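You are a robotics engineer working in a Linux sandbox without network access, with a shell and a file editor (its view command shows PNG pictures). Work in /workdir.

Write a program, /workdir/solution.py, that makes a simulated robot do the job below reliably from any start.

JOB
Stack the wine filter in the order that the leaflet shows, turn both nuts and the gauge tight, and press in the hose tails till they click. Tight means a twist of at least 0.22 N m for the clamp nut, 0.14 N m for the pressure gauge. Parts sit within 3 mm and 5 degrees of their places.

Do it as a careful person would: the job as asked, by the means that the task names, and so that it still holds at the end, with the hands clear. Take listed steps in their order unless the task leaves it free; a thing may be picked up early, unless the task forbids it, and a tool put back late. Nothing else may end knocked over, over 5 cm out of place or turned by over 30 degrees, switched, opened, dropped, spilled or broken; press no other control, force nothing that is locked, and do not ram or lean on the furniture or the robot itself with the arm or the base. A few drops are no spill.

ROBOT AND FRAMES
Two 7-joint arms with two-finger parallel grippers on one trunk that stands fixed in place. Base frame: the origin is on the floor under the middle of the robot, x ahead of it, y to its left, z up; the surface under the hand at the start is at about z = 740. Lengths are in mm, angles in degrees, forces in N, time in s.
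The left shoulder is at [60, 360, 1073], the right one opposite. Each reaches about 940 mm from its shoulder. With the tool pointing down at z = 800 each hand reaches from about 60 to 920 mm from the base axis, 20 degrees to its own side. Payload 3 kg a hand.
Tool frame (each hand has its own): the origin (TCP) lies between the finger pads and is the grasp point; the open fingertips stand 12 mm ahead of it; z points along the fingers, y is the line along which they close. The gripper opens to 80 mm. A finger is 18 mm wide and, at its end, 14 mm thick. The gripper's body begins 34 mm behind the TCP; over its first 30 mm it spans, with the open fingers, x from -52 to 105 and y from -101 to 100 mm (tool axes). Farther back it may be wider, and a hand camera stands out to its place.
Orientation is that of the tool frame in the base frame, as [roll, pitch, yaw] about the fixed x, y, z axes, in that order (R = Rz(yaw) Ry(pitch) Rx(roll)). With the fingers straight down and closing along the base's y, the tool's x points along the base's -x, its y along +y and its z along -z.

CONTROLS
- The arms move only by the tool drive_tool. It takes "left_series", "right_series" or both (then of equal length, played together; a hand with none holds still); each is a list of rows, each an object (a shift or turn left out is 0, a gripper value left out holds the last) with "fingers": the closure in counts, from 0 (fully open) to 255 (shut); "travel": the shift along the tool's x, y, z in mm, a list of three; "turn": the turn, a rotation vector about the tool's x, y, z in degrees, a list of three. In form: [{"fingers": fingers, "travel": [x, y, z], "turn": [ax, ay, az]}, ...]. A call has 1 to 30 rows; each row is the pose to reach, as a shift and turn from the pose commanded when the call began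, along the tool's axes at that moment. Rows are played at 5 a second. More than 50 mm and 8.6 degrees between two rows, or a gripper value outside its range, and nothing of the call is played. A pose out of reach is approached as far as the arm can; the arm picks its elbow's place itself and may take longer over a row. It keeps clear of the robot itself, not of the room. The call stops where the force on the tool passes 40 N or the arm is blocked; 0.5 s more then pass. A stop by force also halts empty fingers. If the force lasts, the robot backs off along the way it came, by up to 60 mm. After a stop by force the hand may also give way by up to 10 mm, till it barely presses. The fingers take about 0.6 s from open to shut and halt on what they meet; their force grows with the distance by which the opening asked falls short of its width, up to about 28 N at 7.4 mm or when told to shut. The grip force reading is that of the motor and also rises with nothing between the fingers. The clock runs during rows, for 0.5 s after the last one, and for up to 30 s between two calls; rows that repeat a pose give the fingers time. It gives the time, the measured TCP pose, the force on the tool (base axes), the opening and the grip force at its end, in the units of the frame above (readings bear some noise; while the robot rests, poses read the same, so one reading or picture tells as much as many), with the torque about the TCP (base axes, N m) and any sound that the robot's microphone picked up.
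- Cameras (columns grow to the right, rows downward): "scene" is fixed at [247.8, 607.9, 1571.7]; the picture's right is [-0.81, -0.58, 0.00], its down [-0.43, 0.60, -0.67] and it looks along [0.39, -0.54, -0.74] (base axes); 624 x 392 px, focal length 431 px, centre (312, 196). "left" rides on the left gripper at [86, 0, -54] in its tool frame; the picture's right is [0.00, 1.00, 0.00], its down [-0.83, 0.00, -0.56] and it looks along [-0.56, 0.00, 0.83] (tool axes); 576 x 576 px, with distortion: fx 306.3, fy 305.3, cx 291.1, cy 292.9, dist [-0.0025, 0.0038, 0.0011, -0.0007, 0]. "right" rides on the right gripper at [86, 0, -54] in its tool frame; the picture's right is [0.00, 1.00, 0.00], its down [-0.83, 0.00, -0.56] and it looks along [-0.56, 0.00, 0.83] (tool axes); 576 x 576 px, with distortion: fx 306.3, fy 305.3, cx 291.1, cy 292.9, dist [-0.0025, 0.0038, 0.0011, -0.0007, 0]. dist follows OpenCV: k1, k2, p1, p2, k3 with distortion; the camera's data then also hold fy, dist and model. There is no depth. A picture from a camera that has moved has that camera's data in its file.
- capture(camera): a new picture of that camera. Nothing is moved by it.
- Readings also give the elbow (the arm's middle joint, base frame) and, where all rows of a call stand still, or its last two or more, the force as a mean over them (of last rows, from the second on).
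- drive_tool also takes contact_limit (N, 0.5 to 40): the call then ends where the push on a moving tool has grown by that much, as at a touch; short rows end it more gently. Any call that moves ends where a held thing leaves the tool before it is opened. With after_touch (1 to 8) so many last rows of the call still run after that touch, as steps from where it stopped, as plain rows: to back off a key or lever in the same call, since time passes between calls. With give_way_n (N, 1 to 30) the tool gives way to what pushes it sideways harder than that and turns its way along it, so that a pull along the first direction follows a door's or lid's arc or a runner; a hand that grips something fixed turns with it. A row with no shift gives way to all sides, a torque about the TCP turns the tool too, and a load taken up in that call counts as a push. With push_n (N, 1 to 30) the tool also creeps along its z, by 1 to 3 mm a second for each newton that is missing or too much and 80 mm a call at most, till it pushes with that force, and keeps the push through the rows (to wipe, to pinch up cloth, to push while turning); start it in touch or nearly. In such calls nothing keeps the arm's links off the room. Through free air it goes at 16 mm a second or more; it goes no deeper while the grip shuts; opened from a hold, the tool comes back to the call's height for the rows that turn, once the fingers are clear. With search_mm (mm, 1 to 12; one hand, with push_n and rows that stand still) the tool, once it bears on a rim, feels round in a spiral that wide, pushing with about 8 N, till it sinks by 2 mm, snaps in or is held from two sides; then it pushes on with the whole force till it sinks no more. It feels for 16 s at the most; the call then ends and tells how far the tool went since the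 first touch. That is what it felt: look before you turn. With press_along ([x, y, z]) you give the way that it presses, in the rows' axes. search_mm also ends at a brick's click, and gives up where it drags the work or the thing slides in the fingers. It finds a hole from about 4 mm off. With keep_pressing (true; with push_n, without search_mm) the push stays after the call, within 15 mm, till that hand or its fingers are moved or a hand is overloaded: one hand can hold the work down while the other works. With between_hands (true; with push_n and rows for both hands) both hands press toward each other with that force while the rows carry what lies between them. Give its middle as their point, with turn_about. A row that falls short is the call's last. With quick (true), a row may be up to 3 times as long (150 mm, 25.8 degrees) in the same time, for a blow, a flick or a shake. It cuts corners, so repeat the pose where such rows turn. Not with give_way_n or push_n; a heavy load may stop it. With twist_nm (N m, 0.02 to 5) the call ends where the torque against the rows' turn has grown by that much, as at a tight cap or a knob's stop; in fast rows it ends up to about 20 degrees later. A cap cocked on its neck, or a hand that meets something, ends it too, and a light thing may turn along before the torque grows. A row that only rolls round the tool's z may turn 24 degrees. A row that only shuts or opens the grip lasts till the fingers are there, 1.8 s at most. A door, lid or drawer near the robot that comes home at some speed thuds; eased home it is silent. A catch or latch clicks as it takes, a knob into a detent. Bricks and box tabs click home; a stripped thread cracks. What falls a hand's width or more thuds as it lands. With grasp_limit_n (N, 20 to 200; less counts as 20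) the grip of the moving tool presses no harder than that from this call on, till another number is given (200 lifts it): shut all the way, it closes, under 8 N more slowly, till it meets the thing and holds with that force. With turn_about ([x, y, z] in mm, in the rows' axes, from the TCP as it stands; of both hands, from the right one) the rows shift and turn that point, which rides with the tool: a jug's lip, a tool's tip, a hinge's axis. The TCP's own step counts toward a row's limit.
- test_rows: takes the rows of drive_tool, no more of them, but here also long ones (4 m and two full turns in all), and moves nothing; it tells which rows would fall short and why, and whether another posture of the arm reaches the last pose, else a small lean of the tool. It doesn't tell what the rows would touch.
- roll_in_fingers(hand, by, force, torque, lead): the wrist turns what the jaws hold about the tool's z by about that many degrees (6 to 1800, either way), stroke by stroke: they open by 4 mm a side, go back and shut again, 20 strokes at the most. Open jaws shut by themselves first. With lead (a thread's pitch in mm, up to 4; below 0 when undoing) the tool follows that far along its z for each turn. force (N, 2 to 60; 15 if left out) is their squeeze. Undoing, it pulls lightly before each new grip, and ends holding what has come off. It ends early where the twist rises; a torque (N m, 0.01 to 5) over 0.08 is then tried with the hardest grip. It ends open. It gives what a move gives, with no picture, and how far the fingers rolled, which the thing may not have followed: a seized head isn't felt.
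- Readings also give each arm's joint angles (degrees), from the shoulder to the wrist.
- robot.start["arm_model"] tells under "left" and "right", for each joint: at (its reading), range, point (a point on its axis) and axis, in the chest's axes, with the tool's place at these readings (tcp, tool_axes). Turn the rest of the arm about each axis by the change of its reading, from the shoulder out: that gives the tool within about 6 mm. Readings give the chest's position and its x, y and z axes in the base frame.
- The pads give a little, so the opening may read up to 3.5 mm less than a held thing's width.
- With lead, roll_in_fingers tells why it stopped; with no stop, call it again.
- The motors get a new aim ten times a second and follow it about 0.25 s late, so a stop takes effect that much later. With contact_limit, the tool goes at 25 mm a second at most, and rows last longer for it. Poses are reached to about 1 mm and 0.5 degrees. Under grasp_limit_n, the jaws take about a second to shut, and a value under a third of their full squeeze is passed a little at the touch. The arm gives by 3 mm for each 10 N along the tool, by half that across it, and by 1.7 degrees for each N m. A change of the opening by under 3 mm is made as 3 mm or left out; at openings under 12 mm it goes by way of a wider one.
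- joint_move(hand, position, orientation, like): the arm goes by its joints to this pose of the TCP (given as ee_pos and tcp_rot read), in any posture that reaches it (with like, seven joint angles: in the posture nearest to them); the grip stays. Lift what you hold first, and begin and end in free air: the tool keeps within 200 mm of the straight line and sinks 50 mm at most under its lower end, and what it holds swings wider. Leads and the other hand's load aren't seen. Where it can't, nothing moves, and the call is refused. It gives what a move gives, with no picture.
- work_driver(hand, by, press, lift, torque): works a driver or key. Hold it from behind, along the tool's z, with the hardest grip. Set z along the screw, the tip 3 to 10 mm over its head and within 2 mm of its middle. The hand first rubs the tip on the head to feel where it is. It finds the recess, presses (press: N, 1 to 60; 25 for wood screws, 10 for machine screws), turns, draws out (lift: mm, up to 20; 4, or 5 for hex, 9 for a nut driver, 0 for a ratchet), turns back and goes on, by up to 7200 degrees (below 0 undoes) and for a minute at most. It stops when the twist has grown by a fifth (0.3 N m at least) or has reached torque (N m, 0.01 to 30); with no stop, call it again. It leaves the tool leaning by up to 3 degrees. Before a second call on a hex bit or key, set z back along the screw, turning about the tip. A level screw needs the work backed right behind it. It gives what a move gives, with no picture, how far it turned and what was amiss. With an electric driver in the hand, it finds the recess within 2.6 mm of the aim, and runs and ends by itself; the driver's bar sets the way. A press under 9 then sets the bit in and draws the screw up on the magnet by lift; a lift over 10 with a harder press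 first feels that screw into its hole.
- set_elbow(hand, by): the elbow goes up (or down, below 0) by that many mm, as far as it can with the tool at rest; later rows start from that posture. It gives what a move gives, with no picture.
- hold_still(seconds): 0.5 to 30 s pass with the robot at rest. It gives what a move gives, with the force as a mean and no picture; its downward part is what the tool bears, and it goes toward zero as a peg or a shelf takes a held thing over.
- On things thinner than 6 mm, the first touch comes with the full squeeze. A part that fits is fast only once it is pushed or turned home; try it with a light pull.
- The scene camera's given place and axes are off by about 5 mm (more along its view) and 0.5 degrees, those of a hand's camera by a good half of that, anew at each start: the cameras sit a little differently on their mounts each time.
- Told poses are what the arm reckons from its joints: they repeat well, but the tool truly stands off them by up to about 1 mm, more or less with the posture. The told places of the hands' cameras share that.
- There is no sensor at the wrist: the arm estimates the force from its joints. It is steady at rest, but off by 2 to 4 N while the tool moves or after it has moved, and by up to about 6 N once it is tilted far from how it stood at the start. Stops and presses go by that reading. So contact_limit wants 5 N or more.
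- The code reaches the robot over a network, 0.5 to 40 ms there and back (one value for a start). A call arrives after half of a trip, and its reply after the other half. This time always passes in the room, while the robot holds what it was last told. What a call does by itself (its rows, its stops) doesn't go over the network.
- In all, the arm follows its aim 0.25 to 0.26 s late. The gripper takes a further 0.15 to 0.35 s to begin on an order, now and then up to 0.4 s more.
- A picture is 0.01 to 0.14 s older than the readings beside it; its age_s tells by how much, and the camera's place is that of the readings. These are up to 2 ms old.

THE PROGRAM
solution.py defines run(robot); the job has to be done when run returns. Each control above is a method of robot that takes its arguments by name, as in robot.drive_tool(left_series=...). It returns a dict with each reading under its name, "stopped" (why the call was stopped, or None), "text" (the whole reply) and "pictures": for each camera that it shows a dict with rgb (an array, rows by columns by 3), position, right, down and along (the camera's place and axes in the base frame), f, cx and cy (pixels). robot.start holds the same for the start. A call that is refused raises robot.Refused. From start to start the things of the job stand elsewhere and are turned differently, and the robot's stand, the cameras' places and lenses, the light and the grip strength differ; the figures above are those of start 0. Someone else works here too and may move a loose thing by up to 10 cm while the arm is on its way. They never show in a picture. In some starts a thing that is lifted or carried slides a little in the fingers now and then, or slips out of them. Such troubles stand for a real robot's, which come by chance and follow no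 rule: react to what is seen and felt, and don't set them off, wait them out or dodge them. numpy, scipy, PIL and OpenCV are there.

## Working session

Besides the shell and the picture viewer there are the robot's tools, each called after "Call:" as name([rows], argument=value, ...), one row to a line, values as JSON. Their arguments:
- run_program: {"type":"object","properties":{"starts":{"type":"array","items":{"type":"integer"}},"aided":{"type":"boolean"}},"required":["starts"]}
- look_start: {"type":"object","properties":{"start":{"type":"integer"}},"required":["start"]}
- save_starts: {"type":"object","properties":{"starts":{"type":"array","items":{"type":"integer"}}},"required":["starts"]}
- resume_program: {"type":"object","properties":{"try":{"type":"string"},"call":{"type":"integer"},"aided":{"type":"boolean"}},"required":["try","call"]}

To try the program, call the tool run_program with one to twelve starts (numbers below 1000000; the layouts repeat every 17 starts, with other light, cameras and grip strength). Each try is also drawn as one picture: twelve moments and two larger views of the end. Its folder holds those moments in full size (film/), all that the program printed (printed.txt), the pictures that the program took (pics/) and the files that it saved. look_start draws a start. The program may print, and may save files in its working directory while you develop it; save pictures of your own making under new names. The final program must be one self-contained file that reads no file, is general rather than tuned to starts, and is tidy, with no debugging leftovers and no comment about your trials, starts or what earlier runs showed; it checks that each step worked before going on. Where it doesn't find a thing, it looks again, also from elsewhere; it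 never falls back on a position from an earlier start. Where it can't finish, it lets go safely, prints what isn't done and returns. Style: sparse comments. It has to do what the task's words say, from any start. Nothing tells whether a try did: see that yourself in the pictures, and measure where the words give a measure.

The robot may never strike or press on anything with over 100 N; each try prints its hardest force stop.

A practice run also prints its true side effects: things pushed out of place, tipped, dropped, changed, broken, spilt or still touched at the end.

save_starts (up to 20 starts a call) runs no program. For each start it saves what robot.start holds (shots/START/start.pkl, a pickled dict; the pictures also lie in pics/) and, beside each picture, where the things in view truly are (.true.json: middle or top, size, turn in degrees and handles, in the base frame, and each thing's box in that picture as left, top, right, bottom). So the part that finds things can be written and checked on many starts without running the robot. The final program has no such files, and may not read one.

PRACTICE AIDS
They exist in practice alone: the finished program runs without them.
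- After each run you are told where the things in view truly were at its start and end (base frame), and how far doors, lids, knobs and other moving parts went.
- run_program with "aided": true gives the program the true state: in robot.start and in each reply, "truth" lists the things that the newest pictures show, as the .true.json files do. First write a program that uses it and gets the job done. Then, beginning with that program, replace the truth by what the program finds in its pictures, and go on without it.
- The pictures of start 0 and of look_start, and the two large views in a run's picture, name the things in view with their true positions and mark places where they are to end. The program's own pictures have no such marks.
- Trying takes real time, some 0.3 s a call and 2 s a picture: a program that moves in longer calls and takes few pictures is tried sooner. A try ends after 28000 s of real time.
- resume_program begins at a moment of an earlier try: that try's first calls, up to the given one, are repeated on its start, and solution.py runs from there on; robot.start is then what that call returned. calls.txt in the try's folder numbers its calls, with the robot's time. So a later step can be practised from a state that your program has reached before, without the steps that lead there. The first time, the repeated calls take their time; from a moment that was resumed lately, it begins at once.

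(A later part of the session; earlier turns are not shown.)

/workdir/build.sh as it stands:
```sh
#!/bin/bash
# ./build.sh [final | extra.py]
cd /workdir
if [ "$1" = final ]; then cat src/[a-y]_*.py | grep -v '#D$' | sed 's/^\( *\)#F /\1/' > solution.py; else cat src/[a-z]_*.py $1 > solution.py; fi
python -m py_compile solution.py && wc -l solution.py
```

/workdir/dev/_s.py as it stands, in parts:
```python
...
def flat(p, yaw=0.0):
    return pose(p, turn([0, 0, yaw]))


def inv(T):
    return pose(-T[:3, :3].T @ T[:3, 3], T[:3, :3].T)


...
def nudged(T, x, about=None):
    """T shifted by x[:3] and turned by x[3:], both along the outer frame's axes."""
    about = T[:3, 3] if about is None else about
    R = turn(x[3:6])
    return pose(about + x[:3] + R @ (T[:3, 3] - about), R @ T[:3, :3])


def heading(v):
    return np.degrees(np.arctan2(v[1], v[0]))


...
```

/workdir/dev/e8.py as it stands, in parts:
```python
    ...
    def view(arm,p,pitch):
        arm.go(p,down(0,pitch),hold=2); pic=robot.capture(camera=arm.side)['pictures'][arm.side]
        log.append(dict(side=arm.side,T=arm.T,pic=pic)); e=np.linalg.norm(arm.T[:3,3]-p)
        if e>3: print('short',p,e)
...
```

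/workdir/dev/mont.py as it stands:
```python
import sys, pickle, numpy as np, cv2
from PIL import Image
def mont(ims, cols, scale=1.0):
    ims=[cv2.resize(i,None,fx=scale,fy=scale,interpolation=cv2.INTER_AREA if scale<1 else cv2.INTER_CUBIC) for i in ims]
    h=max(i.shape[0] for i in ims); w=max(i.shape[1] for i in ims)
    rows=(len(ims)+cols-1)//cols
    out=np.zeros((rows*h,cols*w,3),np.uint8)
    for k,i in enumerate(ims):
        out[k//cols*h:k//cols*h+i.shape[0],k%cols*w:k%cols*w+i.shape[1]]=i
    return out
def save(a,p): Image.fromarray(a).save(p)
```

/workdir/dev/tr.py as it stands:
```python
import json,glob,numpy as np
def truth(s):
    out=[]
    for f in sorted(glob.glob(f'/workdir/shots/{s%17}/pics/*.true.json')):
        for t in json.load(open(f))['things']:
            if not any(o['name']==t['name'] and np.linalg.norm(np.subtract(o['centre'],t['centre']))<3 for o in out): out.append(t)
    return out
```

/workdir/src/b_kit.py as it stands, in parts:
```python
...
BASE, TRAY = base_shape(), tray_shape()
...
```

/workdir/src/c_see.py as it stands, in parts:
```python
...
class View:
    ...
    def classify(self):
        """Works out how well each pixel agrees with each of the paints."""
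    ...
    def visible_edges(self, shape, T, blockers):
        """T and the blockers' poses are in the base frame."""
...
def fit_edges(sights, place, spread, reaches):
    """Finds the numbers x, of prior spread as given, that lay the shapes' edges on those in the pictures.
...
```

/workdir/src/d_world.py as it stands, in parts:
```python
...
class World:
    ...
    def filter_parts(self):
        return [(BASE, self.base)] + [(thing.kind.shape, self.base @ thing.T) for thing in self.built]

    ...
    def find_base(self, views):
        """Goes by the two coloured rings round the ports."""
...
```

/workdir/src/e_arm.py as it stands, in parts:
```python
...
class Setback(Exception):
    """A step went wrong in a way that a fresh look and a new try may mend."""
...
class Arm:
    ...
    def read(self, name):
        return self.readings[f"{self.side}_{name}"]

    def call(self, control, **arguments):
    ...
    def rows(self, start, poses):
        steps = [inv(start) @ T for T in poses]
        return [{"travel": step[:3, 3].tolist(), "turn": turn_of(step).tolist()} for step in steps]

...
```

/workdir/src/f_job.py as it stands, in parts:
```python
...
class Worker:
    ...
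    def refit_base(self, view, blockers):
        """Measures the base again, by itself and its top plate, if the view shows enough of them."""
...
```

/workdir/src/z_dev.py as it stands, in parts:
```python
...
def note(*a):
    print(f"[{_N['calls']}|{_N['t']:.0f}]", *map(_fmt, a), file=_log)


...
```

```bash
cd /workdir; cat src/e_arm.py
```

```text
# ---------------------------------------------------------------- the arms

DOWN = np.diag([-1.0, 1.0, -1.0])
UPPER_ARM, FOREARM, WRIST_OFFSET, WRIST_BACK = 326.6, 392.8, 88.0, 207.0
CRUISE = TABLE + 215


class Setback(Exception):
    """A step went wrong in a way that a fresh look and a new try may mend."""


def upright(yaw, tilt=0.0):
    """The tool pointing down, then tilted about its closing axis; a tilt above 0 raises the camera."""
    return turn([0, 0, yaw]) @ turn([0, tilt, 0]) @ DOWN


def lean_and_yaw(T):
    lean = aligning(-UP, T[:3, 2])
    return turn_of(lean), heading(-(lean.T @ T[:3, 0]))


class Arm:
    def __init__(self, robot, side, readings):
        self.robot, self.side, self.readings = robot, side, readings
        self.sign = 1 if side == "left" else -1
        self.shoulder = np.array([60.0, 360.0 * self.sign, 1073.0])
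        self.rest = pose((400, 520 * self.sign, 1060), upright(0))
        self.camera, self.heard = Camera(), ""

    @property
    def T(self):
        R = Rotation.from_euler("xyz", self.read("tcp_rot"), degrees=True).as_matrix()
        return pose(self.read("ee_pos"), R)

    @property
    def opening(self):
        return self.read("gripper_width")

    def read(self, name):
        return self.readings[f"{self.side}_{name}"]

    def call(self, control, **arguments):
        try:
            reply = getattr(self.robot, control)(**arguments)
        except self.robot.Refused as refusal:
            raise Setback(f"{control} was refused: {refusal}")
        self.readings.update(reply)
        self.heard += str(reply.get("heard", ""))
        trace(self, control, arguments, reply)  #D
        return reply

    def look(self):
        picture = self.call("capture", camera=self.side)["pictures"][self.side]
        return View(picture, self.T, self.opening, self.camera)

    def posture(self, T):
        """With the elbow high: the wrist's centre, the elbow, the bend of the wrist and the roll from mid range."""
        z = T[:3, 2]
        back = T[:3, 3] - WRIST_BACK * z
        forearm = unit(back - self.shoulder - 300 * UP)
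        for _ in range(3):
            out = unit(forearm - (forearm @ z) * z)
            wrist = back - WRIST_OFFSET * out
            span, line = norm(wrist - self.shoulder), unit(wrist - self.shoulder)
            along = (UPPER_ARM ** 2 - FOREARM ** 2 + span ** 2) / (2 * span)
            high = unit(UP - line[2] * line)
            elbow = self.shoulder + along * line + np.sqrt(max(UPPER_ARM ** 2 - along ** 2, 0)) * high
            forearm = unit(wrist - elbow)
            forearm = unit(forearm - 0.215 * unit(high - (high @ forearm) * forearm))
        roll = heading((-out @ T[:3, 0], -out @ T[:3, 1]))
        return wrist, elbow, between(forearm, z), wrap(roll + 45 * self.sign)

    def strain(self, T):
        """How awkward a pose is; infinite if it is out of reach."""
        wrist, _, bend, roll = self.posture(T)
        span = norm(wrist - self.shoulder)
        if not (280 < span < 716 and abs(roll) < 155 and 8 < bend < 150):
            return np.inf
        return 6 * np.exp((span - 716) / 8) + 6 * np.exp((abs(roll) - 155) / 8) + 8 * np.exp((8 - bend) / 7) + abs(roll) / 90

    def sweep(self, start, goal):
        """Poses from start to goal, a row apart, that roll the hand the way round that its joint allows."""
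        (lean0, yaw0), (lean1, yaw1) = lean_and_yaw(start), lean_and_yaw(goal)
        swing = wrap(yaw1 - yaw0)
        if abs(swing) > 25:
            roll = self.sign * (self.read("joint angles")[6] + 45)
            likely = self.posture(goal)[3] - roll + wrap(heading(goal[:3, 3] - self.shoulder) - heading(start[:3, 3] - self.shoulder))
            swing = likely + wrap(swing - likely)
        shift = goal[:3, 3] - start[:3, 3]
        count = int(max(norm(shift) / 47, np.hypot(swing, 1.3 * norm(lean1 - lean0)) / 8)) + 1
        while True:
            poses = [pose(start[:3, 3] + u * shift, turn(lean0 + u * (lean1 - lean0)) @ upright(yaw0 + u * swing))
                     for u in np.linspace(0, 1, count + 1)]
            if all(norm(turn_of(inv(a) @ b)) < 8.3 for a, b in zip(poses, poses[1:])):
                return poses[1:]
            count += 1

    def rows(self, start, poses):
        steps = [inv(start) @ T for T in poses]
        return [{"travel": step[:3, 3].tolist(), "turn": turn_of(step).tolist()} for step in steps]

    def drive(self, poses, opening=None, **how):
        """Plays the poses, from where the tool is; returns why it was stopped, if it was."""
        start = self.T
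        while poses:
            count = next((i for i, T in enumerate(poses[:30]) if norm(turn_of(inv(start) @ T)) > 170), 30)
            rows = self.rows(start, poses[:count])
            if opening is not None:
                rows[0]["fingers"] = int(round(255 * (1 - np.clip(opening, 0, 80) / 80)))
            stopped = self.call("drive_tool", **{f"{self.side}_series": rows}, **how)["stopped"]
            if stopped:
                return stopped
            start, poses = poses[:count][-1], poses[count:]

    def path(self, *goals):
        poses = [self.T]
        for goal in goals:
            poses += self.sweep(poses[-1], goal)
        return poses[1:]

    def is_at(self, goal):
        miss = inv(goal) @ self.T
        return norm(miss[:3, 3]) < 6 and norm(turn_of(miss)) < 3

    def move(self, *goals, wait=0, **how):
        stopped = self.drive(self.path(*goals) + [goals[-1]] * wait, **how)
        if stopped:
            raise Setback(f"the {self.side} arm was stopped: {stopped}")

    def shift(self, d, wait=0):
        self.move(shifted(self.T, d), wait=wait)

    def lower(self, depth, limit, slow_first=0.0, slow_last=6.0):
        """Goes down till it touches, slowly at both ends of the way; returns why it was stopped, if it was."""
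        depths = [0.0]
        while depths[-1] < depth:
            spare = depth - slow_last - depths[-1] if depths[-1] >= slow_first else 0
            depths.append(min(depths[-1] + np.clip(spare, 1.6, 40), depth))
        return self.drive([shifted(self.T, -d * UP) for d in depths[1:]], contact_limit=limit)

    def home_in(self, goal, point=(0, 0, 0)):
        """Brings a point of the tool down to within 2.5 mm over its place at the goal, taking out what the
        joints' friction leaves over."""
        self.move(shifted(goal, 8 * UP), wait=1)
        for height in (5, 2.5, 1, 0, 2, 0.5, 0):
            self.shift((carry(goal, point) + height * UP - carry(self.T, point)) * (0.7, 0.7, 1), wait=1)
            if height < 3 and apart(carry(goal, point), carry(self.T, point)) < 0.3:
                break

    def grip(self, opening):
        self.drive([self.T], opening)

    def can_reach(self, *goals):
        poses = self.path(*goals)
        poses = poses[::-(len(poses) // 30 + 1)][::-1]
        return bool(self.call("test_rows", **{f"{self.side}_series": self.rows(self.T, poses)}).get("every row is in reach"))


# ---------------------------------------------------------------- planning

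HAND_MARGINS = np.r_[np.tile(np.interp(FINGER.points[:, 2], (-18, 8), (2, 0.5)), 2), np.interp(PALM.points[:, 2], (-160, -110), (10, 2))]


def crowding(arm, T, opening, obstacles):
    """How near the arm comes to things at this pose; infinite if it would touch one."""
    wrist, elbow = arm.posture(T)[:2]
    joints = np.r_[np.linspace(wrist, elbow, 7)[:4], [(wrist + T[:3, 3] - WRIST_BACK * T[:3, 2]) / 2]]
    points = np.vstack([carry(at, shape.points) for shape, at in hand_parts(T, opening)] + [joints])
    margins = np.r_[HAND_MARGINS, np.full(len(joints), 78.0)]
    spares = [(points[:, 2] - margins)[2 * len(FINGER.points):].min() - TABLE]
    for shape, at in obstacles:
        middle = carry(at, shape.middle)
        if norm(middle - T[:3, 3]) < shape.radius + 420:
            near = np.flatnonzero(((points - middle) ** 2).sum(1) < (shape.radius + margins + 15) ** 2)
            if len(near):
                spares.append((shape.distance(carry(inv(at), points[near])) - margins[near]).min())
    return np.inf if min(spares) < 0 else 10 * np.exp(-np.array(spares) / 3.5).sum()


def cheapest(options, extra):
    """The best of (cost, item) pairs when extra(item), which is dear to work out, is added to the cost."""
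    best = (np.inf, None)
    for cost, item in sorted(options, key=lambda option: option[0]):
        if cost >= best[0]:
            break
        total = cost + extra(item)
        if total < best[0]:
            best = (total, item)
    return best


class Goal:
    """Where a part is to be let go: its pose, the height over that from which it is lowered, the turns about its
    axis that will do, and how far the tool may slant."""

    def __init__(self, T, hover, yaws, slant):
        self.T, self.hover, self.yaws, self.slant = T, hover, yaws, slant


class Grip:
    """The tool's pose on a part, the part's width between the pads and the gap left on each side before shutting."""

    def __init__(self, T, width, gap, cost):
        self.T, self.width, self.gap, self.cost = T, width, gap, cost


def grips(world, thing):
    kind, axis, length = thing.kind, thing.T[:3, 2], heading(thing.T[:3, 0])
    floor, slope = world.floor(thing.middle, kind), between(axis, UP)
    every_way, tilts = np.arange(0, 360, 15), (0, -10, 10, -20, 20, -30, 30, -37, 37, -45, 45, -53, 53, -60, 60)
    holds = [(lattice(every_way, tilts), (0, 0, kind.grip), kind.width, floor, 0)]
    if kind.family == "disc":
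        holds = [(lattice(every_way, tilts[:5]), *holds[0][1:])]
    elif kind.family == "plate":
        holds = [(lattice(length + np.add.outer((0, 180), (-FACE_ANGLE, FACE_ANGLE)).ravel(), tilts[:7]), *holds[0][1:])]
        if kind.name == "head plate":
            holds.append((lattice(every_way, tilts[:5]), (0, 0, BOSS), 23.8, floor + HEAD, 6))
    elif 5 < slope < 175:
        holds = [([(heading(axis) + yaw, tilt) for yaw in (0, 180) for tilt in tilts]
                  + [(heading(axis), slope), (heading(axis) + 180, -slope)] * int(slope < 45), *holds[0][1:])]
    found = []
    for angles, spot, width, under, cost in holds:
        for yaw, tilt in angles:
            p = carry(thing.T, spot)
            p[2] = max(p[2], under + 1.2 + 12 * np.cos(np.radians(tilt)) + 9 * abs(np.sin(np.radians(tilt))))
            for lift, gap, more in ((0, 9, 0), (0, 4, 5), (4.5, 7, 9))[:2 if kind.family == "disc" or cost else 3]:
                found.append(Grip(pose(p + lift * UP, upright(yaw, tilt)), width, gap, cost + more + abs(tilt) / 8))
    return found


def placing(arm, held, width, goal, obstacles):
    """The cost and the tool's pose of the best way to bring a part that is held like this to a goal."""
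    if len(goal.yaws) > 2:
        held = held @ flat((0, 0, 0), heading(held[1, :2]) - 90)
    options = []
    for yaw in goal.yaws:
        T = goal.T @ flat((0, 0, 0), yaw) @ inv(held)
        slant, tips = between(T[:3, 2], -UP), carry(T, lattice((-9, 9), (-width / 2 - 14, width / 2 + 14), [12]))
        if slant <= goal.slant and tips[:, 2].min() > TABLE:
            outlook = 2 + 2 * T[0, 0] + 25 * max(-T[2, 0] - 0.3, 0)
            options.append((arm.strain(T) + arm.strain(shifted(T, goal.hover * UP)) / 2 + slant / 8 + outlook, T))
    return cheapest(options, lambda T: max(crowding(arm, shifted(T, z * UP), width + 8, obstacles) for z in (0, 16)))


def plan_move(world, arms, thing, goal, obstacles, shunned=()):
    """The cheapest way to take a part to a goal in one grip: cost, (arm, grip, tool pose at the goal)."""
    placings = {}

    def placed(arm, grip):
        held = inv(grip.T) @ thing.T
        key = (arm, *np.round(held[:3, [2] if len(goal.yaws) > 2 else [0, 2]].ravel() * 12), *np.round(held[:3, 3] / 2))
        if key not in placings:
            placings[key] = placing(arm, held, grip.width, goal, obstacles)
        return placings[key]

    def rest_of_cost(item):
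        arm, grip = item
        cost = crowding(arm, grip.T, grip.width + 2 * grip.gap, obstacles)
        cost += 25 * sum(other is arm and norm(turn_of(inv(T) @ grip.T)) < 20 for other, T in shunned)
        return cost if cost == np.inf else cost + placed(arm, grip)[0]

    options = [(grip.cost + arm.strain(grip.T), (arm, grip)) for grip in grips(world, thing) for arm in arms]
    cost, item = cheapest(options, rest_of_cost)
    return (cost, None) if item is None else (cost, (*item, placed(*item)[1]))
```

```bash
cd /workdir; cat src/f_job.py; cat src/z_dev.py
```

```text
# ---------------------------------------------------------------- the robot at the table

ANY_YAW = np.arange(0, 360, 7.5)
IN_THE_FINGERS = (2.0, 0.4, 1.2, 0.7, 2.5, 1.5)


class Load:
    """A part in the fingers: its pose in the tool's frame and its width between the pads."""

    def __init__(self, arm, kind, held, width):
        self.arm, self.kind, self.held, self.width = arm, kind, held, width

    def tool_for(self, tool, T):
        """The tool pose nearest to the given one that brings the part to the pose T."""
        R = aligning((tool @ self.held)[:3, 2], T[:3, 2]) @ tool[:3, :3]
        if self.kind.family == "plate":
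            R = turn(UP * wrap(heading(T[:3, 0]) - heading(R @ self.held[:3, 0]), 180)) @ R
        return pose(T[:3, 3] - R @ self.held[:3, 3], R)


class Worker:
    """Gets about, looks round, takes parts up and sets them down."""

    def __init__(self, robot):
        readings = dict(robot.start)
        self.arms = self.left, self.right = [Arm(robot, side, readings) for side in ("left", "right")]
        self.world, self.load, self.shunned = World(), None, []

    def route(self, arm, start, goal):
        """Up, across and down."""
        if apart(start[:3, 3], goal[:3, 3]) < 12 and norm(turn_of(inv(start) @ goal)) < 12:
            return [goal]
        routes, obstacles = [], self.world.obstacles()
        for rise, back in ((0, 0), (0, 70), (70, 0), (70, 70), (0, 150), (70, 150)):
            over = [shifted(T, max(CRUISE + rise - T[2, 3], 0) * UP) for T in (start, goal)]
            poses = arm.sweep(*over)
            way_points = [over[0], *[shifted(poses[len(poses) // 2], (-back, 0, 0))] * (back > 0), over[1], goal]
            passed = [T for a, b in zip(way_points, way_points[1:-1]) for T in arm.sweep(a, b)]
            routes.append((sum(min(crowding(arm, T, 60, obstacles), 100) for T in passed[::2]), way_points))
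            if routes[-1][0] < 1:
                break
        return min(routes, key=lambda route: route[0])[1]

    def park(self, arm):
        if apart(arm.T[:3, 3], arm.rest[:3, 3]) > 30:
            arm.move(*self.route(arm, arm.T, arm.rest))

    def travel(self, arm, goal, opening=None, wait=2):
        self.park(self.arms[arm is self.left])
        arm.move(*self.route(arm, arm.T, goal), opening=opening, wait=wait)
        if not arm.is_at(goal):
            self.shunned.append((arm, goal))
            raise Setback(f"the {arm.side} arm fell short")

    def viewpoint(self, arm, point, distance, yaw, tilt):
        """The cost and the pose of a view, with about this yaw and tilt, that has a point well in the picture."""
        options = []
        for more_yaw, more_tilt, farther in lattice(np.arange(-180, 180, 15), (0, -15, -30, 15), (0, 60)):
            R = upright(yaw + more_yaw, tilt + more_tilt)
            T = pose(point - R @ carry(MOUNT, unit(np.array([0, -0.15, 1])) * (distance + farther)), R)
            options.append((arm.strain(T) + abs(more_yaw) / 6 + abs(more_tilt) / 3 + farther / 8, T))
        obstacles = self.world.obstacles()
        return cheapest(options, lambda T: crowding(arm, shifted(T, -20 * UP), 80, obstacles))

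    def look_at(self, point, distance, yaw, tilt):
        options = [(*self.viewpoint(arm, point, distance, yaw, tilt), arm) for arm in self.arms]
        _, T, arm = min(options, key=lambda option: option[0] + apart(option[2].T[:3, 3], point) / 60)
        if T is None:
            raise Setback("there is no place to look from")
        self.travel(arm, T, 80, wait=3)
        return arm.look()

    def survey(self, yaw=0.0, spots=((490, 440), (750, 440), (730, 150), (490, 140))):
        views = []
        for arm in (self.right, self.left):
            for x, y in spots:
                T = pose((x, y * arm.sign + 30 * (1 + arm.sign), 1060), upright(yaw * arm.sign, 12 * (x < 600)))
                self.park(self.arms[arm is self.left])
                arm.move(*self.route(arm, arm.T, T), opening=80, wait=2)
                views.append(arm.look())
            spots = spots[::-1]
        return views

    def get_bearings(self):
        world = self.world
        views = self.survey()
        for arm in self.arms:
            arm.camera.balance([view for view in views if view.camera is arm.camera])
        for yaw in (None, -50, 50):
            views += [] if yaw is None else self.survey(yaw)
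            for view in views:
                view.classify()
            world.find_leaflet(views)
            if world.find_base(views):
                break
        else:
            raise Setback("the filter's base isn't to be seen")
        for arm in self.arms:
            self.calibrate(arm)
        world.find_tray(views)
        world.observe(views)
        show_world(world, views)  #D

    def calibrate(self, arm):
        """Finds how the camera sits on the tool from pictures of the base taken from several sides."""
        views, point = [], carry(self.world.base, (-20, 0, 35))
        for yaw, tilt in ((90, -20), (45, 15), (0, -35), (-45, 15), (-90, -20)):
            T = self.viewpoint(arm, point, 250, heading(point - arm.shoulder) + yaw * arm.sign, tilt)[1]
            if T is not None:
                self.park(self.arms[arm is self.left])
                arm.move(*self.route(arm, arm.T, T), wait=3)
                views.append(arm.look())
        for reaches in ((12, 9, 7, 5), (4, 3, 2, 1.5, 1.5, 1.2)):
            mount, base = arm.camera.mount, self.world.base
            x, met = fit_edges([(view, BASE, ()) for view in views],
                               lambda x: [inv(view.tool @ nudged(mount, x[6:])) @ nudged(base, x) for view in views],
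                               (5, 5, 1, 0.15, 0.15, 1.5, 2.5, 2.5, 2.5, 0.4, 0.4, 0.4), reaches)
            arm.camera.mount, self.world.base = nudged(mount, x[6:]), nudged(base, x)
        note("calibrated", arm.side, arm.camera.mount[:3, 3] - MOUNT[:3, 3], turn_of(arm.camera.mount @ inv(MOUNT)), "base", self.world.base, np.array(met))  #D
        for view in views: show(view, [(BASE, self.world.base)], "cal")  #D
        if min(met) < 0.4:
            arm.camera.mount = MOUNT
            raise Setback("the filter's base moved while it was being measured")

    def refit_base(self, view, blockers):
        """Measures the base again, by itself and its top plate, if the view shows enough of them."""
        world = self.world
        parts = [Thing(KINDS["head plate"], np.eye(4))][:0] + [thing for thing in world.built if thing.kind.family == "plate"][-1:]
        shapes = [(BASE, np.eye(4))] + [(thing.kind.shape, thing.T) for thing in parts]
        for again in (False, True):
            start, camera = flat(world.base[:3, 3], heading(world.base[:3, 0])), inv(view.T)
            sights = [(view, shape, [other for other in world.filter_parts()[1:] if other[0] is not shape or other[1][2, 3] < -1] + blockers)
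                      for shape, _ in shapes]
            in_sight = view.visible_edges(BASE, start, sights[0][2])[:, 6].sum()
            x, met = fit_edges(sights[:1], lambda x: [camera @ nudged(start, x)], (2, 2, 0.6, 0.12, 0.12, 0.7), (7, 5, 3, 2, 1.5, 1.5))
            note("  base", nudged(start, x), "moved", x[:3], np.array(met), in_sight)  #D
            if in_sight < 50:
                return
            if met[0] > 0.4:
                world.base = nudged(start, x)
                return
            if again or not world.find_base([view]):
                raise Setback("the filter's base isn't where it was")

    def seek(self, kind, near):
        """Looks for a part near where it was last, and then all over the table."""
        world = self.world
        point = np.r_[near[:2], TABLE]
        searches = [lambda: [self.look_at(point, 330, yaw, 15) for yaw in (-50, 50)],
                    self.survey, lambda: self.survey(-50), lambda: self.survey(50),
                    lambda: self.survey(0, ((330, 130), (300, 420), (420, 720), (680, 700)))]
        for search in searches:
            if any(thing.kind is kind for thing in world.loose):
                return
            views = search()
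            for view in views:
                world.prepare(view)
            world.find_tray(views)
            world.observe(views)
            show_world(world, views)  #D
        if not any(thing.kind is kind for thing in world.loose):
            raise Setback(f"the {kind.name} isn't to be seen")

    def size_up(self, thing, views):
        """Measures a loose part from two views, and lays it flat on what is under it if it's nearly so."""
        kind = thing.kind
        blockers = [(shape, T) for shape, T in self.world.obstacles(thing) if shape is not TRAY and apart(T[:3, 3], thing.middle) < 200]
        T, met = measure(views, kind.shape, thing.T, (3, 3, 3, 6, 6, 5), blockers, (7, 5, 3, 2, 1.5, 1.5))
        note("  sized", kind.name, carry(T, kind.shape.middle), "slope", between(T[:3, 2], UP), np.array(met))  #D
        level = self.world.settled(kind, T, 5)
        if level is not T:
            T, met = measure(views, kind.shape, level, (2, 2, 0.25, 0.15, 0.15, 3), blockers, (4, 3, 2, 1.5))
        note("  laid", carry(T, kind.shape.middle), np.array(met))  #D
        show(views[-1], [(kind.shape, T)], "pick")  #D
        thing.T = T
        return met[-1] > 0.35

    def take(self, arm, thing, grip):
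        """Grips a part and lifts it."""
        world, kind, opening = self.world, thing.kind, grip.width + 2 * grip.gap

        def grasp():
            alike = [other.T for other in grips(world, thing) if (other.width, other.gap) == (grip.width, grip.gap)]
            return min(alike, key=lambda T: norm(turn_of(inv(T) @ grip.T)) + norm(T[:3, 3] - grip.T[:3, 3]) / 10)

        self.travel(arm, shifted(grip.T, 115 * UP), opening)
        views, planned = [arm.look()], thing
        world.observe(views)
        thing = min(world.loose + [Thing(kind, pose())], key=lambda t: apart(t.middle, planned.middle) + 99 * (t.kind is not kind))
        if apart(thing.middle, planned.middle) > 12 or between(thing.T[:3, 2], planned.T[:3, 2]) > 30:
            raise Setback(f"the {kind.name} isn't where it was")
        if crowding(arm, grasp(), opening - 4, world.obstacles(thing)) == np.inf:
            self.shunned.append((arm, grip.T))
            raise Setback(f"something is in the way of the {kind.name}")
        arm.move(shifted(grasp(), 42 * UP), wait=2)
        views.append(arm.look())
        there, goal = self.size_up(thing, views), grasp()
        world.loose.remove(thing)
        if not there:
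            raise Setback(f"the {kind.name} has moved")
        arm.move(shifted(goal, 24 * UP), wait=1)
        if grip.gap < 7 or kind.family == "disc":
            arm.shift((goal[:3, 3] - arm.T[:3, 3]) * (0.7, 0.7, 0.2), wait=1)
        if arm.lower(arm.T[2, 3] - goal[2, 3], 8, slow_last=3) and arm.T[2, 3] > goal[2, 3] + 2.5:
            self.shunned.append((arm, grip.T))
            raise Setback(f"the fingers met something over the {kind.name}")
        held = inv(arm.T) @ thing.T
        held[1, 3] -= carry(held, (0, 0, kind.grip))[1]
        arm.grip(grip.width - 4 if kind.family == "disc" else 0)
        if abs(arm.opening - grip.width + 1) > (1.8 if kind.family == "disc" else 3.5):
            arm.grip(opening)
            raise Setback(f"the fingers missed the {kind.name}")
        self.load = Load(arm, kind, held, grip.width)

    def check_load(self, view):
        """Measures the part in the fingers, where it may have slid."""
        load, fits = self.load, []
        slides = sorted(lattice((0, -4, 4), (0, 4, 8), (0, -9, 9, -18, 18)), key=lambda slide: norm(slide * (1, 1, 0.5)))
        for along, down, tip in slides:
            start = view.tool @ nudged(load.held, np.array([along, 0, down, 0, tip, 0]), np.zeros(3))
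            T, met = measure([view], load.kind.shape, start, IN_THE_FINGERS, (), (8, 6, 4, 3, 2, 1.5), view.tool)
            fits.append((met[0] - 0.05 * bool(fits), len(fits), inv(view.tool) @ T))
            if max(fits)[0] > (0.4 if load.kind.family == "tail" else 0.55):
                break
        met, number, held = max(fits)
        note("  in hand", held[:3, 3] - load.held[:3, 3], turn_of(held @ inv(load.held)), met, number, len(fits))  #D
        show(view, [(load.kind.shape, view.tool @ held), (BASE, self.world.base)], "hover", self.world.filter_parts()[1:])  #D
        if met < 0.3:
            raise Setback(f"the {load.kind.name} isn't in the fingers as it should be")
        load.held = held

    def let_go(self):
        load, self.load = self.load, None
        load.arm.grip(load.width + 8)

    def stopovers(self, kind):
        """Resting poses at the freest spot in front of the robot."""
        spots = lattice(np.arange(400, 601, 40), np.arange(-360, 361, 40), [TABLE])
        spot = max(spots, key=lambda p: min(self.world.room(p), 110) - 0.12 * apart(p, (480, 0)))
        return [kind.resting(spot, rest, yaw) for rest in kind.rests if rest[0] < 180
                for yaw in (range(0, 180, 30) if kind.family == "plate" else range(0, 360, 45) if rest[0] else [0])]

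    @staticmethod
    def table_goal(kind, T):
        return Goal(T, 30, (0, 180) if kind.family == "plate" else ANY_YAW, 62)

    def set_down(self, tool, T):
        """Lays the part that is held on the table."""
        load = self.load
        self.travel(load.arm, shifted(tool, 35 * UP), wait=3)
        try:
            self.check_load(load.arm.look())
            tool = load.tool_for(tool, T)
            load.arm.move(shifted(tool, 12 * UP), wait=1)
        finally:
            load.arm.lower(load.arm.T[2, 3] - tool[2, 3] + 3, 7, slow_last=9)
            self.let_go()
            self.world.loose.append(Thing(load.kind, T, 0.5))
            load.arm.shift(50 * UP)

    def put_aside(self):
        load, obstacles = self.load, self.world.obstacles()
        options = [(*placing(load.arm, load.held, load.width, self.table_goal(load.kind, T), obstacles), T)
                   for T in self.stopovers(load.kind)]
        _, tool, T = min(options, key=lambda option: option[0])
        self.set_down(pose(T[:3, 3] + 20 * UP, load.arm.T[:3, :3]) if tool is None else tool, T)


# ---------------------------------------------------------------- the job

LEAFLET_ORDER = ("white disc", "blue plate", "white disc", "yellow plate", "black disc", "blue plate", "brown disc",
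                 "yellow plate", "brown disc", "head plate", "spacer", "spacer", "nut", "nut", "gauge", "red tail", "green tail")
TWISTS, THREAD_PITCH = {"nut": 0.32, "gauge": 0.24}, 1.3
SECOND_GUESSES = ((0, 0, 0), (0, 0, 0), (0.9, 0, 0), (-0.9, 0, 0), (0, 0.9, 0), (0, -0.9, 0))


class Seat:
    """The next part's place in the base's frame, and the heights over that at which it first meets the filter and
    to which a light push brings it."""

    def __init__(self, world, kind):
        level, family = world.level(), kind.family
        head, rod = level - PITCH, ROD_SPAN * (1 - 2 * world.count(family))
< truncated lines 284-298 >
    def goal(self):
        family, seat = self.kind.family, self.seat
        yaws, slant = ((0, 180), 21) if family == "plate" else (ANY_YAW, 11 if family == "disc" else 62)
        rest = {"disc": 4.0, "tail": 2.0}.get(family, seat.rest)
        return Goal(shifted(self.world.base @ seat.T, rest * UP), seat.lead_in - rest + 14, yaws, slant)

    def fetch(self):
        """Takes up the next part, by way of the table if one grip won't do; returns the tool's pose at its goal."""
        world, kind = self.world, self.kind
        for _ in range(5):
            self.seek(kind, self.last_seen)
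            goal, things = self.goal(), [thing for thing in world.loose if thing.kind is kind]
            plans = [(*plan_move(world, self.arms, thing, goal, world.obstacles(thing), self.shunned), thing) for thing in things]
            (cost, plan, thing), stopover = min(plans, key=lambda plan: plan[0]), None
            if cost > 45:
                for other in things:
                    obstacles = world.obstacles(other)
                    options = [(10 + plan_move(world, self.arms, Thing(kind, T), goal, obstacles)[0], T) for T in self.stopovers(kind)]
                    for second, T in sorted(options, key=lambda option: option[0]):
                        if second < cost:
                            first, way_there = plan_move(world, self.arms, other, self.table_goal(kind, T), obstacles, self.shunned)
                            if first + second < cost:
                                cost, plan, thing, stopover = first + second, way_there, other, T
            note("PLAN", kind.name, thing.middle, cost, plan and (plan[0].side, plan[1].T, plan[1].width, plan[1].gap, plan[2]), "stopover", stopover)  #D
            self.last_seen = thing.middle
            if plan is None:
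                world.loose.remove(thing)
                raise Setback(f"there is no way to get at the {kind.name}")
            arm, grip, tool = plan
            self.park(self.arms[arm is self.left])
            if not arm.can_reach(*self.route(arm, arm.T, grip.T)):
                self.shunned.append((arm, grip.T))
                continue
            self.take(arm, thing, grip)
            if stopover is None:
                return tool
            self.set_down(tool, stopover)
        raise Setback(f"the arms can't reach the {kind.name}")

    def aim(self, tool):
        """Measures the part in the fingers and the base in one picture; returns the tool's pose at the seat."""
        world, load = self.world, self.load
        view, before = load.arm.look(), world.base
        self.check_load(view)
        self.refit_base(view, [(load.kind.shape, view.tool @ load.held)])
        tool = load.tool_for(world.base @ inv(before) @ tool, world.base @ self.seat.T)
        goal = self.goal()
        if crowding(load.arm, shifted(load.tool_for(tool, goal.T), 2.5 * UP), load.width, world.obstacles()) == np.inf:
            tool = placing(load.arm, load.held, load.width, goal, world.obstacles())[1]
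            if tool is None:
                raise Setback(f"the {load.kind.name} can't be put on in this grip")
        return load.tool_for(tool, world.base @ self.seat.T)

    def insert(self, tool):
        """Lowers the part that is held onto the filter; returns the tool's pose at the seat."""
        load, seat = self.load, self.seat
        arm, family = load.arm, load.kind.family

        def height():
            return arm.T[2, 3] - tool[2, 3]

        self.travel(arm, shifted(tool, (CRUISE - tool[2, 3]) * UP))
        tool = self.aim(tool)
        for guess in SECOND_GUESSES:
            for _ in range(3):
                self.travel(arm, shifted(tool, (seat.lead_in + 14) * UP), wait=3)
                tool = self.aim(tool)
                if norm(turn_of(inv(tool) @ arm.T)) < 6 and apart(tool[:3, 3], arm.T[:3, 3]) < 8:
                    break
            guess = guess + inject(self)  #D
            arm.home_in(shifted(tool, (seat.lead_in + 2) * UP + guess), load.held[:3, 3])
            note("  over", arm.T[:3, 3] - tool[:3, 3] - seat.lead_in * UP, turn_of(arm.T @ inv(tool)))  #D
            arm.lower(height() - seat.rest + 2.5, 7, slow_first=height() - seat.lead_in + 3)
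            note("  down", arm.T[:3, 3] - tool[:3, 3], turn_of(arm.T @ inv(tool)))  #D
            if family == "disc":
                return tool
            if family != "plate" and height() > seat.lead_in - 2.5:
                arm.drive([arm.T] * 2, push_n=8, search_mm=2.5, press_along=(-arm.T[2, :3]).tolist())
                note("  searched", arm.T[:3, 3] - tool[:3, 3], turn_of(arm.T @ inv(tool)))  #D
            if height() > seat.rest + 2:
                arm.lower(height() - seat.rest + 2.5, 13, slow_first=5)
                note("  pushed", arm.T[:3, 3] - tool[:3, 3], turn_of(arm.T @ inv(tool)))  #D
            if height() < max(seat.rest + 2.5, seat.lead_in - 7):
                return tool
        raise Setback(f"the {load.kind.name} won't go on")

    def press(self, arm, depth):
        """Pushes down till a click is heard."""
        arm.heard = ""
        floor = arm.T[2, 3] - depth
        for limit in (22, 28, 33):
            arm.lower(arm.T[2, 3] - floor + limit / 5, limit, slow_last=99)
            if "snap" in arm.heard or "click" in arm.heard:
                return True
        return False

    def inspect(self, view):
        """The next part's pose over its seat, if the view shows it there."""
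        world, kind, seat = self.world, self.kind, self.seat
        self.refit_base(view, [(kind.shape, world.base @ seat.T)])
        view.classify()
        place, blockers, fits = world.base @ seat.T, world.filter_parts()[1:], []
        if kind.family == "disc":
            bare = measure([view], BARE_RECESS, place, (1, 1, 0.5, 0.1, 0.1, 0.1), [], (2.5, 2, 1.5))[1][0]
            note("  bare", bare)  #D
            if bare > 0.4:
                return None
        for z in (0, seat.rest, *np.arange(seat.rest + 4, seat.lead_in, 4)):
            T, met = measure([view], kind.shape, shifted(place, z * UP), (0.7, 0.7, 2, 2, 2, 1), blockers)
            fits.append((met[0] * min(view.likeness(kind, T, spill_weight=0)[0][0] / 0.4, 1), len(fits), T))
            if len(fits) > 1 and max(fits)[0] > 0.5:
                break
        met, _, T = max(fits)
        note("  placed", (inv(place) @ T)[:3, 3], turn_of(inv(place) @ T), np.array([fit[0] for fit in fits]), view.likeness(kind, T, spill_weight=0))  #D
        show(view, [(kind.shape, T)], "placed")  #D
        return inv(place) @ T if met > 0.33 else None

    def over_seat(self, height, opening):
        """Brings the handier hand, upright, over the next part's seat."""
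        point, obstacles = carry(self.world.base @ self.seat.T, (0, 0, height)), self.world.obstacles()
        options = [(arm.strain(T) + 2 * T[0, 0] + apart(arm.T[:3, 3], point) / 150, (arm, T))
                   for arm in self.arms for T in (pose(point, upright(yaw)) for yaw in ANY_YAW)]
        best = cheapest(options, lambda item: crowding(*item, opening, obstacles))[1]
        if best is None:
            raise Setback(f"no hand can get over the {self.kind.name}")
        self.travel(best[0], shifted(best[1], 45 * UP), opening, wait=3)
        return best[0]

    def screw(self):
        """Turns a nut or the gauge down till two tries running have ended at the twist."""
        kind, seat = self.kind, self.seat
        arm = self.over_seat(kind.grip + seat.rest, kind.width + 16)
        found, stops = self.inspect(arm.look()), 0
        if found is None:
            return None
        height = found[2, 3]
        for _ in range(7):
            axis = carry(self.world.base @ seat.T, (0, 0, kind.grip + np.clip(height, 0.5, seat.rest)))
            arm.home_in(pose(axis, upright(lean_and_yaw(arm.T)[1])))
            reply = arm.call("roll_in_fingers", hand=arm.side, by=150 if stops else 1440, lead=THREAD_PITCH, torque=TWISTS[kind.family])
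            height -= THREAD_PITCH * reply["fingers rolled"] / 360
            stops = stops + 1 if "rose to the torque" in (reply["stopped"] or "") else 0
            if stops == 2:
                break
        arm.move(shifted(arm.T, 45 * UP), wait=3)
        found = self.inspect(arm.look())
        if stops < 2:
            raise Setback(f"the {kind.name} doesn't come tight")
        return found

    def fit(self, fresh):
        """One try at putting the next part on and making it fast."""
        world, kind, seat = self.world, self.kind, self.seat
        family, place = kind.family, (world.base @ seat.T)[:3, 3]
        found, clicked = None if fresh else self.inspect(self.look_at(place, 190, 0, 0)), False
        if found is None:
            tool = self.insert(self.fetch())
            arm = self.load.arm
            if family == "tail":
                clicked = self.press(arm, arm.T[2, 3] - tool[2, 3])
            self.let_go()
            arm.move(shifted(arm.T, max(TABLE + ROD_TOP + 35 - arm.T[2, 3], 50) * UP), wait=3)
            if family not in TWISTS:
                found = self.inspect(arm.look() if between(arm.T[:3, 2], -UP) < 25 else self.look_at(place, 190, 0, -10))
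        if family in TWISTS:
            found = self.screw()
        if found is None:
            raise Setback(f"the {kind.name} isn't on the filter")
        if family == "tail" and not clicked:
            raise Setback(f"the {kind.name} hasn't clicked")
        if norm(found[:3, 3]) > 2.8 or between(found[:3, 2], UP) > 4:
            raise Setback(f"the {kind.name} isn't down in its place")
        world.built.append(Thing(kind, seat.T))

    def free_hands(self):
        """Lays aside what is held, and lifts the hands clear."""
        for arm in self.arms:
            if self.load and self.load.arm is arm and arm.opening < self.load.width - 3:
                self.last_seen, self.load = arm.T[:3, 3], None
            if arm.T[2, 3] < CRUISE - 10:
                arm.drive(arm.path(shifted(arm.T, (CRUISE - arm.T[2, 3]) * UP)))
        if self.load:
            self.put_aside()

    def persist(self, step, tries):
        for number in range(tries):
            try:
                self.free_hands()
                return step(number == 0)
            except Setback as setback:
                print(f"{setback}; {'looking again' if number + 1 < tries else 'giving up'}")
                note("SETBACK", setback)  #D
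        raise Setback("too many setbacks")

    def run(self):
        if not resume(self):  #D
            self.persist(lambda fresh: self.get_bearings(), 3)  #D
        #F self.persist(lambda fresh: self.get_bearings(), 3)
        for name in LEAFLET_ORDER[len(self.world.built):]:
            checkpoint(self)  #D
            self.kind, self.shunned = KINDS[name], []
            self.seat = Seat(self.world, self.kind)
            self.persist(self.fit, 8)


def run(robot):
    job = Job(robot)
    try:
        job.run()
    except Setback:
        pass
    except Exception as e:  #D
        import traceback; print(traceback.format_exc()[-700:])  #D
    try:
        job.persist(lambda fresh: [job.park(arm) for arm in job.arms], 3)
    except Setback:
        print("The hands couldn't be parked.")
    left = LEAFLET_ORDER[len(job.world.built):]
    print("Not done: " + ", ".join(left) if left else "The filter is assembled.")




# dev helpers
import pickle, os, time as _time
from PIL import Image
np.set_printoptions(precision=2, suppress=True, linewidth=200)
_N = dict(calls=0, shots=0, t=0)
_log = open("log.txt", "w", buffering=1) if not os.path.exists("src") else None


def _fmt(x):
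    if isinstance(x, np.ndarray) and x.shape == (4, 4):
        if x[2, 2] < 0:
            lean, yaw = lean_and_yaw(x)
            return f"{x[:3, 3]}y{yaw:.1f}l{lean[:2]}"
        return f"{x[:3, 3]}r{turn_of(x)}"
    if isinstance(x, (float, np.floating)): return f"{x:.2f}"
    if isinstance(x, tuple): return "(" + " ".join(map(_fmt, x)) + ")"
    return str(x)


def note(*a):
    print(f"[{_N['calls']}|{_N['t']:.0f}]", *map(_fmt, a), file=_log)


def trace(arm, control, arguments, reply):
    _N['calls'] += 1; _N['t'] = reply.get('time', _N['t'])
    if control in ("capture",): return
    how = {k: v for k, v in arguments.items() if not k.endswith("series") and k != "hand"}
    rows = arguments.get(arm.side + "_series", [{}])
    extra = {k: v for k, v in reply.items() if not k.startswith(('left_', 'right_', 'chest', 'text', 'pict', 'time', 'truth', 'stopped', 'left j', 'right j'))}
    note("    .", arm.side[0], control[:5], len(rows), rows[0].get("fingers", ""), how or "", arm.T, "F", np.array(arm.read("contact_force")), np.array(arm.read("torque")),
         "w", arm.opening, arm.read("finger_force"), "q", np.round(arm.read("joint angles")[4:]).astype(int), (reply.get("stopped") or "")[:200], extra or "")


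def show(view, items, tag, blockers=(), size=480):
    uvs = []
    for i, (shape, T) in enumerate(items):
        uvs.append(view.project(carry(T, view.visible_edges(shape, T, list(blockers) + list(items[:i]))[:, :3])))
    uv = np.vstack(uvs + [view.project(carry(items[0][1], items[0][0].middle))[None]])
    c = (uv.min(0) + uv.max(0)) / 2; s = size / ((uv.max(0) - uv.min(0)).max() + 40)
    M = np.array([[-s, 0, size / 2 + s * c[0]], [0, -s, size / 2 + s * c[1]]])
    im = cv2.warpAffine((255 * (view.rgb / 255.) ** 0.8).astype(np.uint8), M, (size, size), flags=cv2.INTER_CUBIC)
    for k, u in enumerate(uvs):
        for q in u @ M[:, :2].T + M[:, 2]:
            cv2.circle(im, (int(q[0] * 16), int(q[1] * 16)), 12, [(255, 0, 255), (0, 255, 255), (255, 255, 0)][k % 3], -1, cv2.LINE_AA, 4)
    cv2.putText(im, f"{_N['calls']} {tag}", (4, 16), 0, 0.55, (255, 0, 0), 2)
    _N['shots'] += 1
    Image.fromarray(im).save(f"v{_N['shots']:03d}_{_N['calls']}_{tag}.jpg", quality=88)


def show_world(world, views):
    note("world: leaflet", world.leaflet, "tray", world.tray)
    for t in world.loose: note("   ", t.kind.name, t.middle, round(between(t.T[:3, 2], UP)), t.merit)


def checkpoint(job, **more):
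    w = job.world
    state = dict(base=w.base, tray=w.tray, leaflet=w.leaflet, loose=[(t.kind.name, t.T, t.merit) for t in w.loose], built=[(t.kind.name, t.T, t.merit) for t in w.built],
                 cams=[(a.camera.mount, a.camera.table) for a in job.arms], calls=_N['calls'], more=more)
    pickle.dump(state, open(f"state_{_N['calls']}.pkl", "wb"))
    note("checkpoint", _N['calls'], len(w.built))


def resume(job):
    if job.robot.start["time"] < 1: return False
    s = pickle.load(open("/workdir/resume.pkl", "rb")); w = job.world
    w.base, w.tray, w.leaflet = s['base'], s['tray'], s['leaflet']
    w.loose, w.built = ([Thing(KINDS[n], T, m) for n, T, m in s[k]] for k in ('loose', 'built'))
    for a, (m, t) in zip(job.arms, s['cams']): a.camera.mount, a.camera.table = m, t
    _N['calls'] = s['calls']; job.more = s['more']
    return True


def inject(job):
    return np.zeros(3)
```

```bash
cd /workdir; sed -n 278,302p src/f_job.py; cat dev/lg.sh; cat dev/m.py; ls runs | tail -5; cat dev/lay.py | head -40
```

```text
    """The next part's place in the base's frame, and the heights over that at which it first meets the filter and
    to which a light push brings it."""

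    def __init__(self, world, kind):
        level, family = world.level(), kind.family
        head, rod = level - PITCH, ROD_SPAN * (1 - 2 * world.count(family))
        place, mouth, self.rest = {
            "disc": ((0, 0, level - RECESS), level, 3.0),
            "plate": ((0, 0, level), ROD_TOP, 0.0),
            "spacer": ((0, rod, head + HEAD), ROD_TOP, 0.0),
            "nut": ((0, rod, head + HEAD + SPACER), ROD_TOP, 7.7),
            "gauge": ((0, 0, head + BOSS - 7.9), head + BOSS, 4.2),
            "tail": ((*PORTS.get(kind.name, (0, 0)), PORT_TOP - SPIGOT), PORT_TOP, 5.0)}[family]
        self.T, self.lead_in = flat(place, 90), mouth - place[2]


class Job(Worker):
    def __init__(self, robot):
        super().__init__(robot)
        self.kind = self.seat = None
        self.last_seen = np.array([550.0, -200.0, TABLE])

    def goal(self):
        family, seat = self.kind.family, self.seat
        yaws, slant = ((0, 180), 21) if family == "plate" else (ANY_YAW, 11 if family == "disc" else 62)
#!/bin/bash
# lg.sh run [all]
f=$(ls -d /workdir/runs/$1*|head -1)/log.txt
if [ -z "$2" ]; then grep -v '     \. ' $f | cut -c1-220; else sed -e 's/ q \[[^]]*\]//' -e 's/; the commanded pose.*got//' -e 's/stopped in row \([0-9]*\) ([a-z]* hand): the force on the tool changed by as much as was asked/TOUCH \1/' -e 's/\] \[[^]]*\] w/] w/' $f | cut -c1-250; fi
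import sys,glob,re; sys.path.insert(0,'/workdir/dev')
from mont import *
d=glob.glob(f'/workdir/runs/{sys.argv[1]}*')[0]; pat=sys.argv[2] if len(sys.argv)>2 else ''; sc=float(sys.argv[3]) if len(sys.argv)>3 else 0.8
fs=[f for f in sorted(glob.glob(d+'/v*.jpg')) if re.search(pat,f.split('/')[-1])]
save(mont([np.array(Image.open(f)) for f in fs[-30:]],min(len(fs),int(1900/480/sc)),sc),'/workdir/view/a.png'); print(len(fs))
015_start0
016_start0
017_start0
018_start0
019_start0
import sys; sys.path.insert(0,'/workdir/dev')
from tr import *
for s in range(17):
    T=truth(s)
    if s==0: print(T[0]); print([t['name'] for t in T])
    print(s,'; '.join(f"{t['name'].replace('filter ','').replace('hose ','')} {np.round(t['centre'][:2]).astype(int).tolist()}" for t in T if 'disc' not in t['name']))
```

View /workdir/start0/pics/000_scene.png

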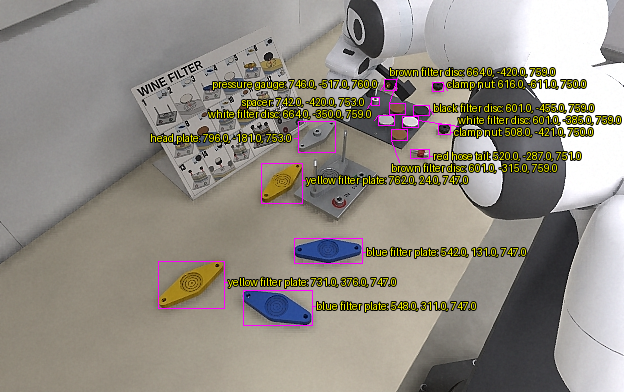

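```bash
cd /workdir; python - <<'E'
import re
p='src/e_arm.py'; s=open(p).read()
s=s.replace('''        return bool(self.call("test_rows", **{f"{self.side}_series": self.rows(self.T, poses)}).get("every row is in reach"))''','''        return "every row is in reach" in self.call("test_rows", **{f"{self.side}_series": self.rows(self.T, poses)})["text"]''')
open(p,'w').write(s)
p='src/f_job.py'; s=open(p).read()
a=s.index('    def refit_base'); b=s.index('    def seek')
s=s[:a]+'''    def refit_base(self, view, blockers):
        """Measures the base again, if the view shows enough of it."""
        world = self.world
        for again in (False, True):
            start, camera = flat(world.base[:3, 3], heading(world.base[:3, 0])), inv(view.T)
            sight = (view, BASE, world.filter_parts()[1:] + blockers)
            in_sight = view.visible_edges(BASE, start, sight[2])[:, 6].sum()
            if in_sight < 50:
                note("  base not in sight", in_sight)  #D
                return
            x, met = fit_edges([sight], lambda x: [camera @ nudged(start, x)], (2, 2, 0.6, 0.12, 0.12, 0.7), (7, 5, 3, 2, 1.5, 1.5))
            note("  base", nudged(start, x), "moved", x[:3], np.array(met), in_sight)  #D
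            if met[0] > 0.4:
                world.base = nudged(start, x)
                return
            view.classify()
            if again or not world.find_base([view]):
                raise Setback("the filter's base isn't where it was")

'''+s[b:]
open(p,'w').write(s)
E
grep -n "test_rows" -A3 runs/*/log.txt | head -10; grep -rn "every row" runs/*/printed.txt runs/*/calls.txt | head -5; ./build.sh
```

```text
runs/005_start0/printed.txt:59:[850, -360, 752] {'stopped': None, 'every row is in reach': '', 'pictures': {}} every row is in reach
runs/005_start0/printed.txt:61:[900, -360, 754] {'stopped': None, 'every row is in reach': '', 'pictures': {}} every row is in reach
runs/005_start0/printed.txt:62:[920, -360, 754] {'stopped': None, 'every row is in reach': '', 'pictures': {}} every row is in reach
runs/005_start0/printed.txt:63:[930, -360, 754] {'stopped': None, 'every row is in reach': '', 'pictures': {}} every row is in reach
runs/005_start0/printed.txt:64:[940, -360, 754] {'stopped': None, 'every row is in reach': '', 'pictures': {}} every row is in reach
1652 solution.py
```

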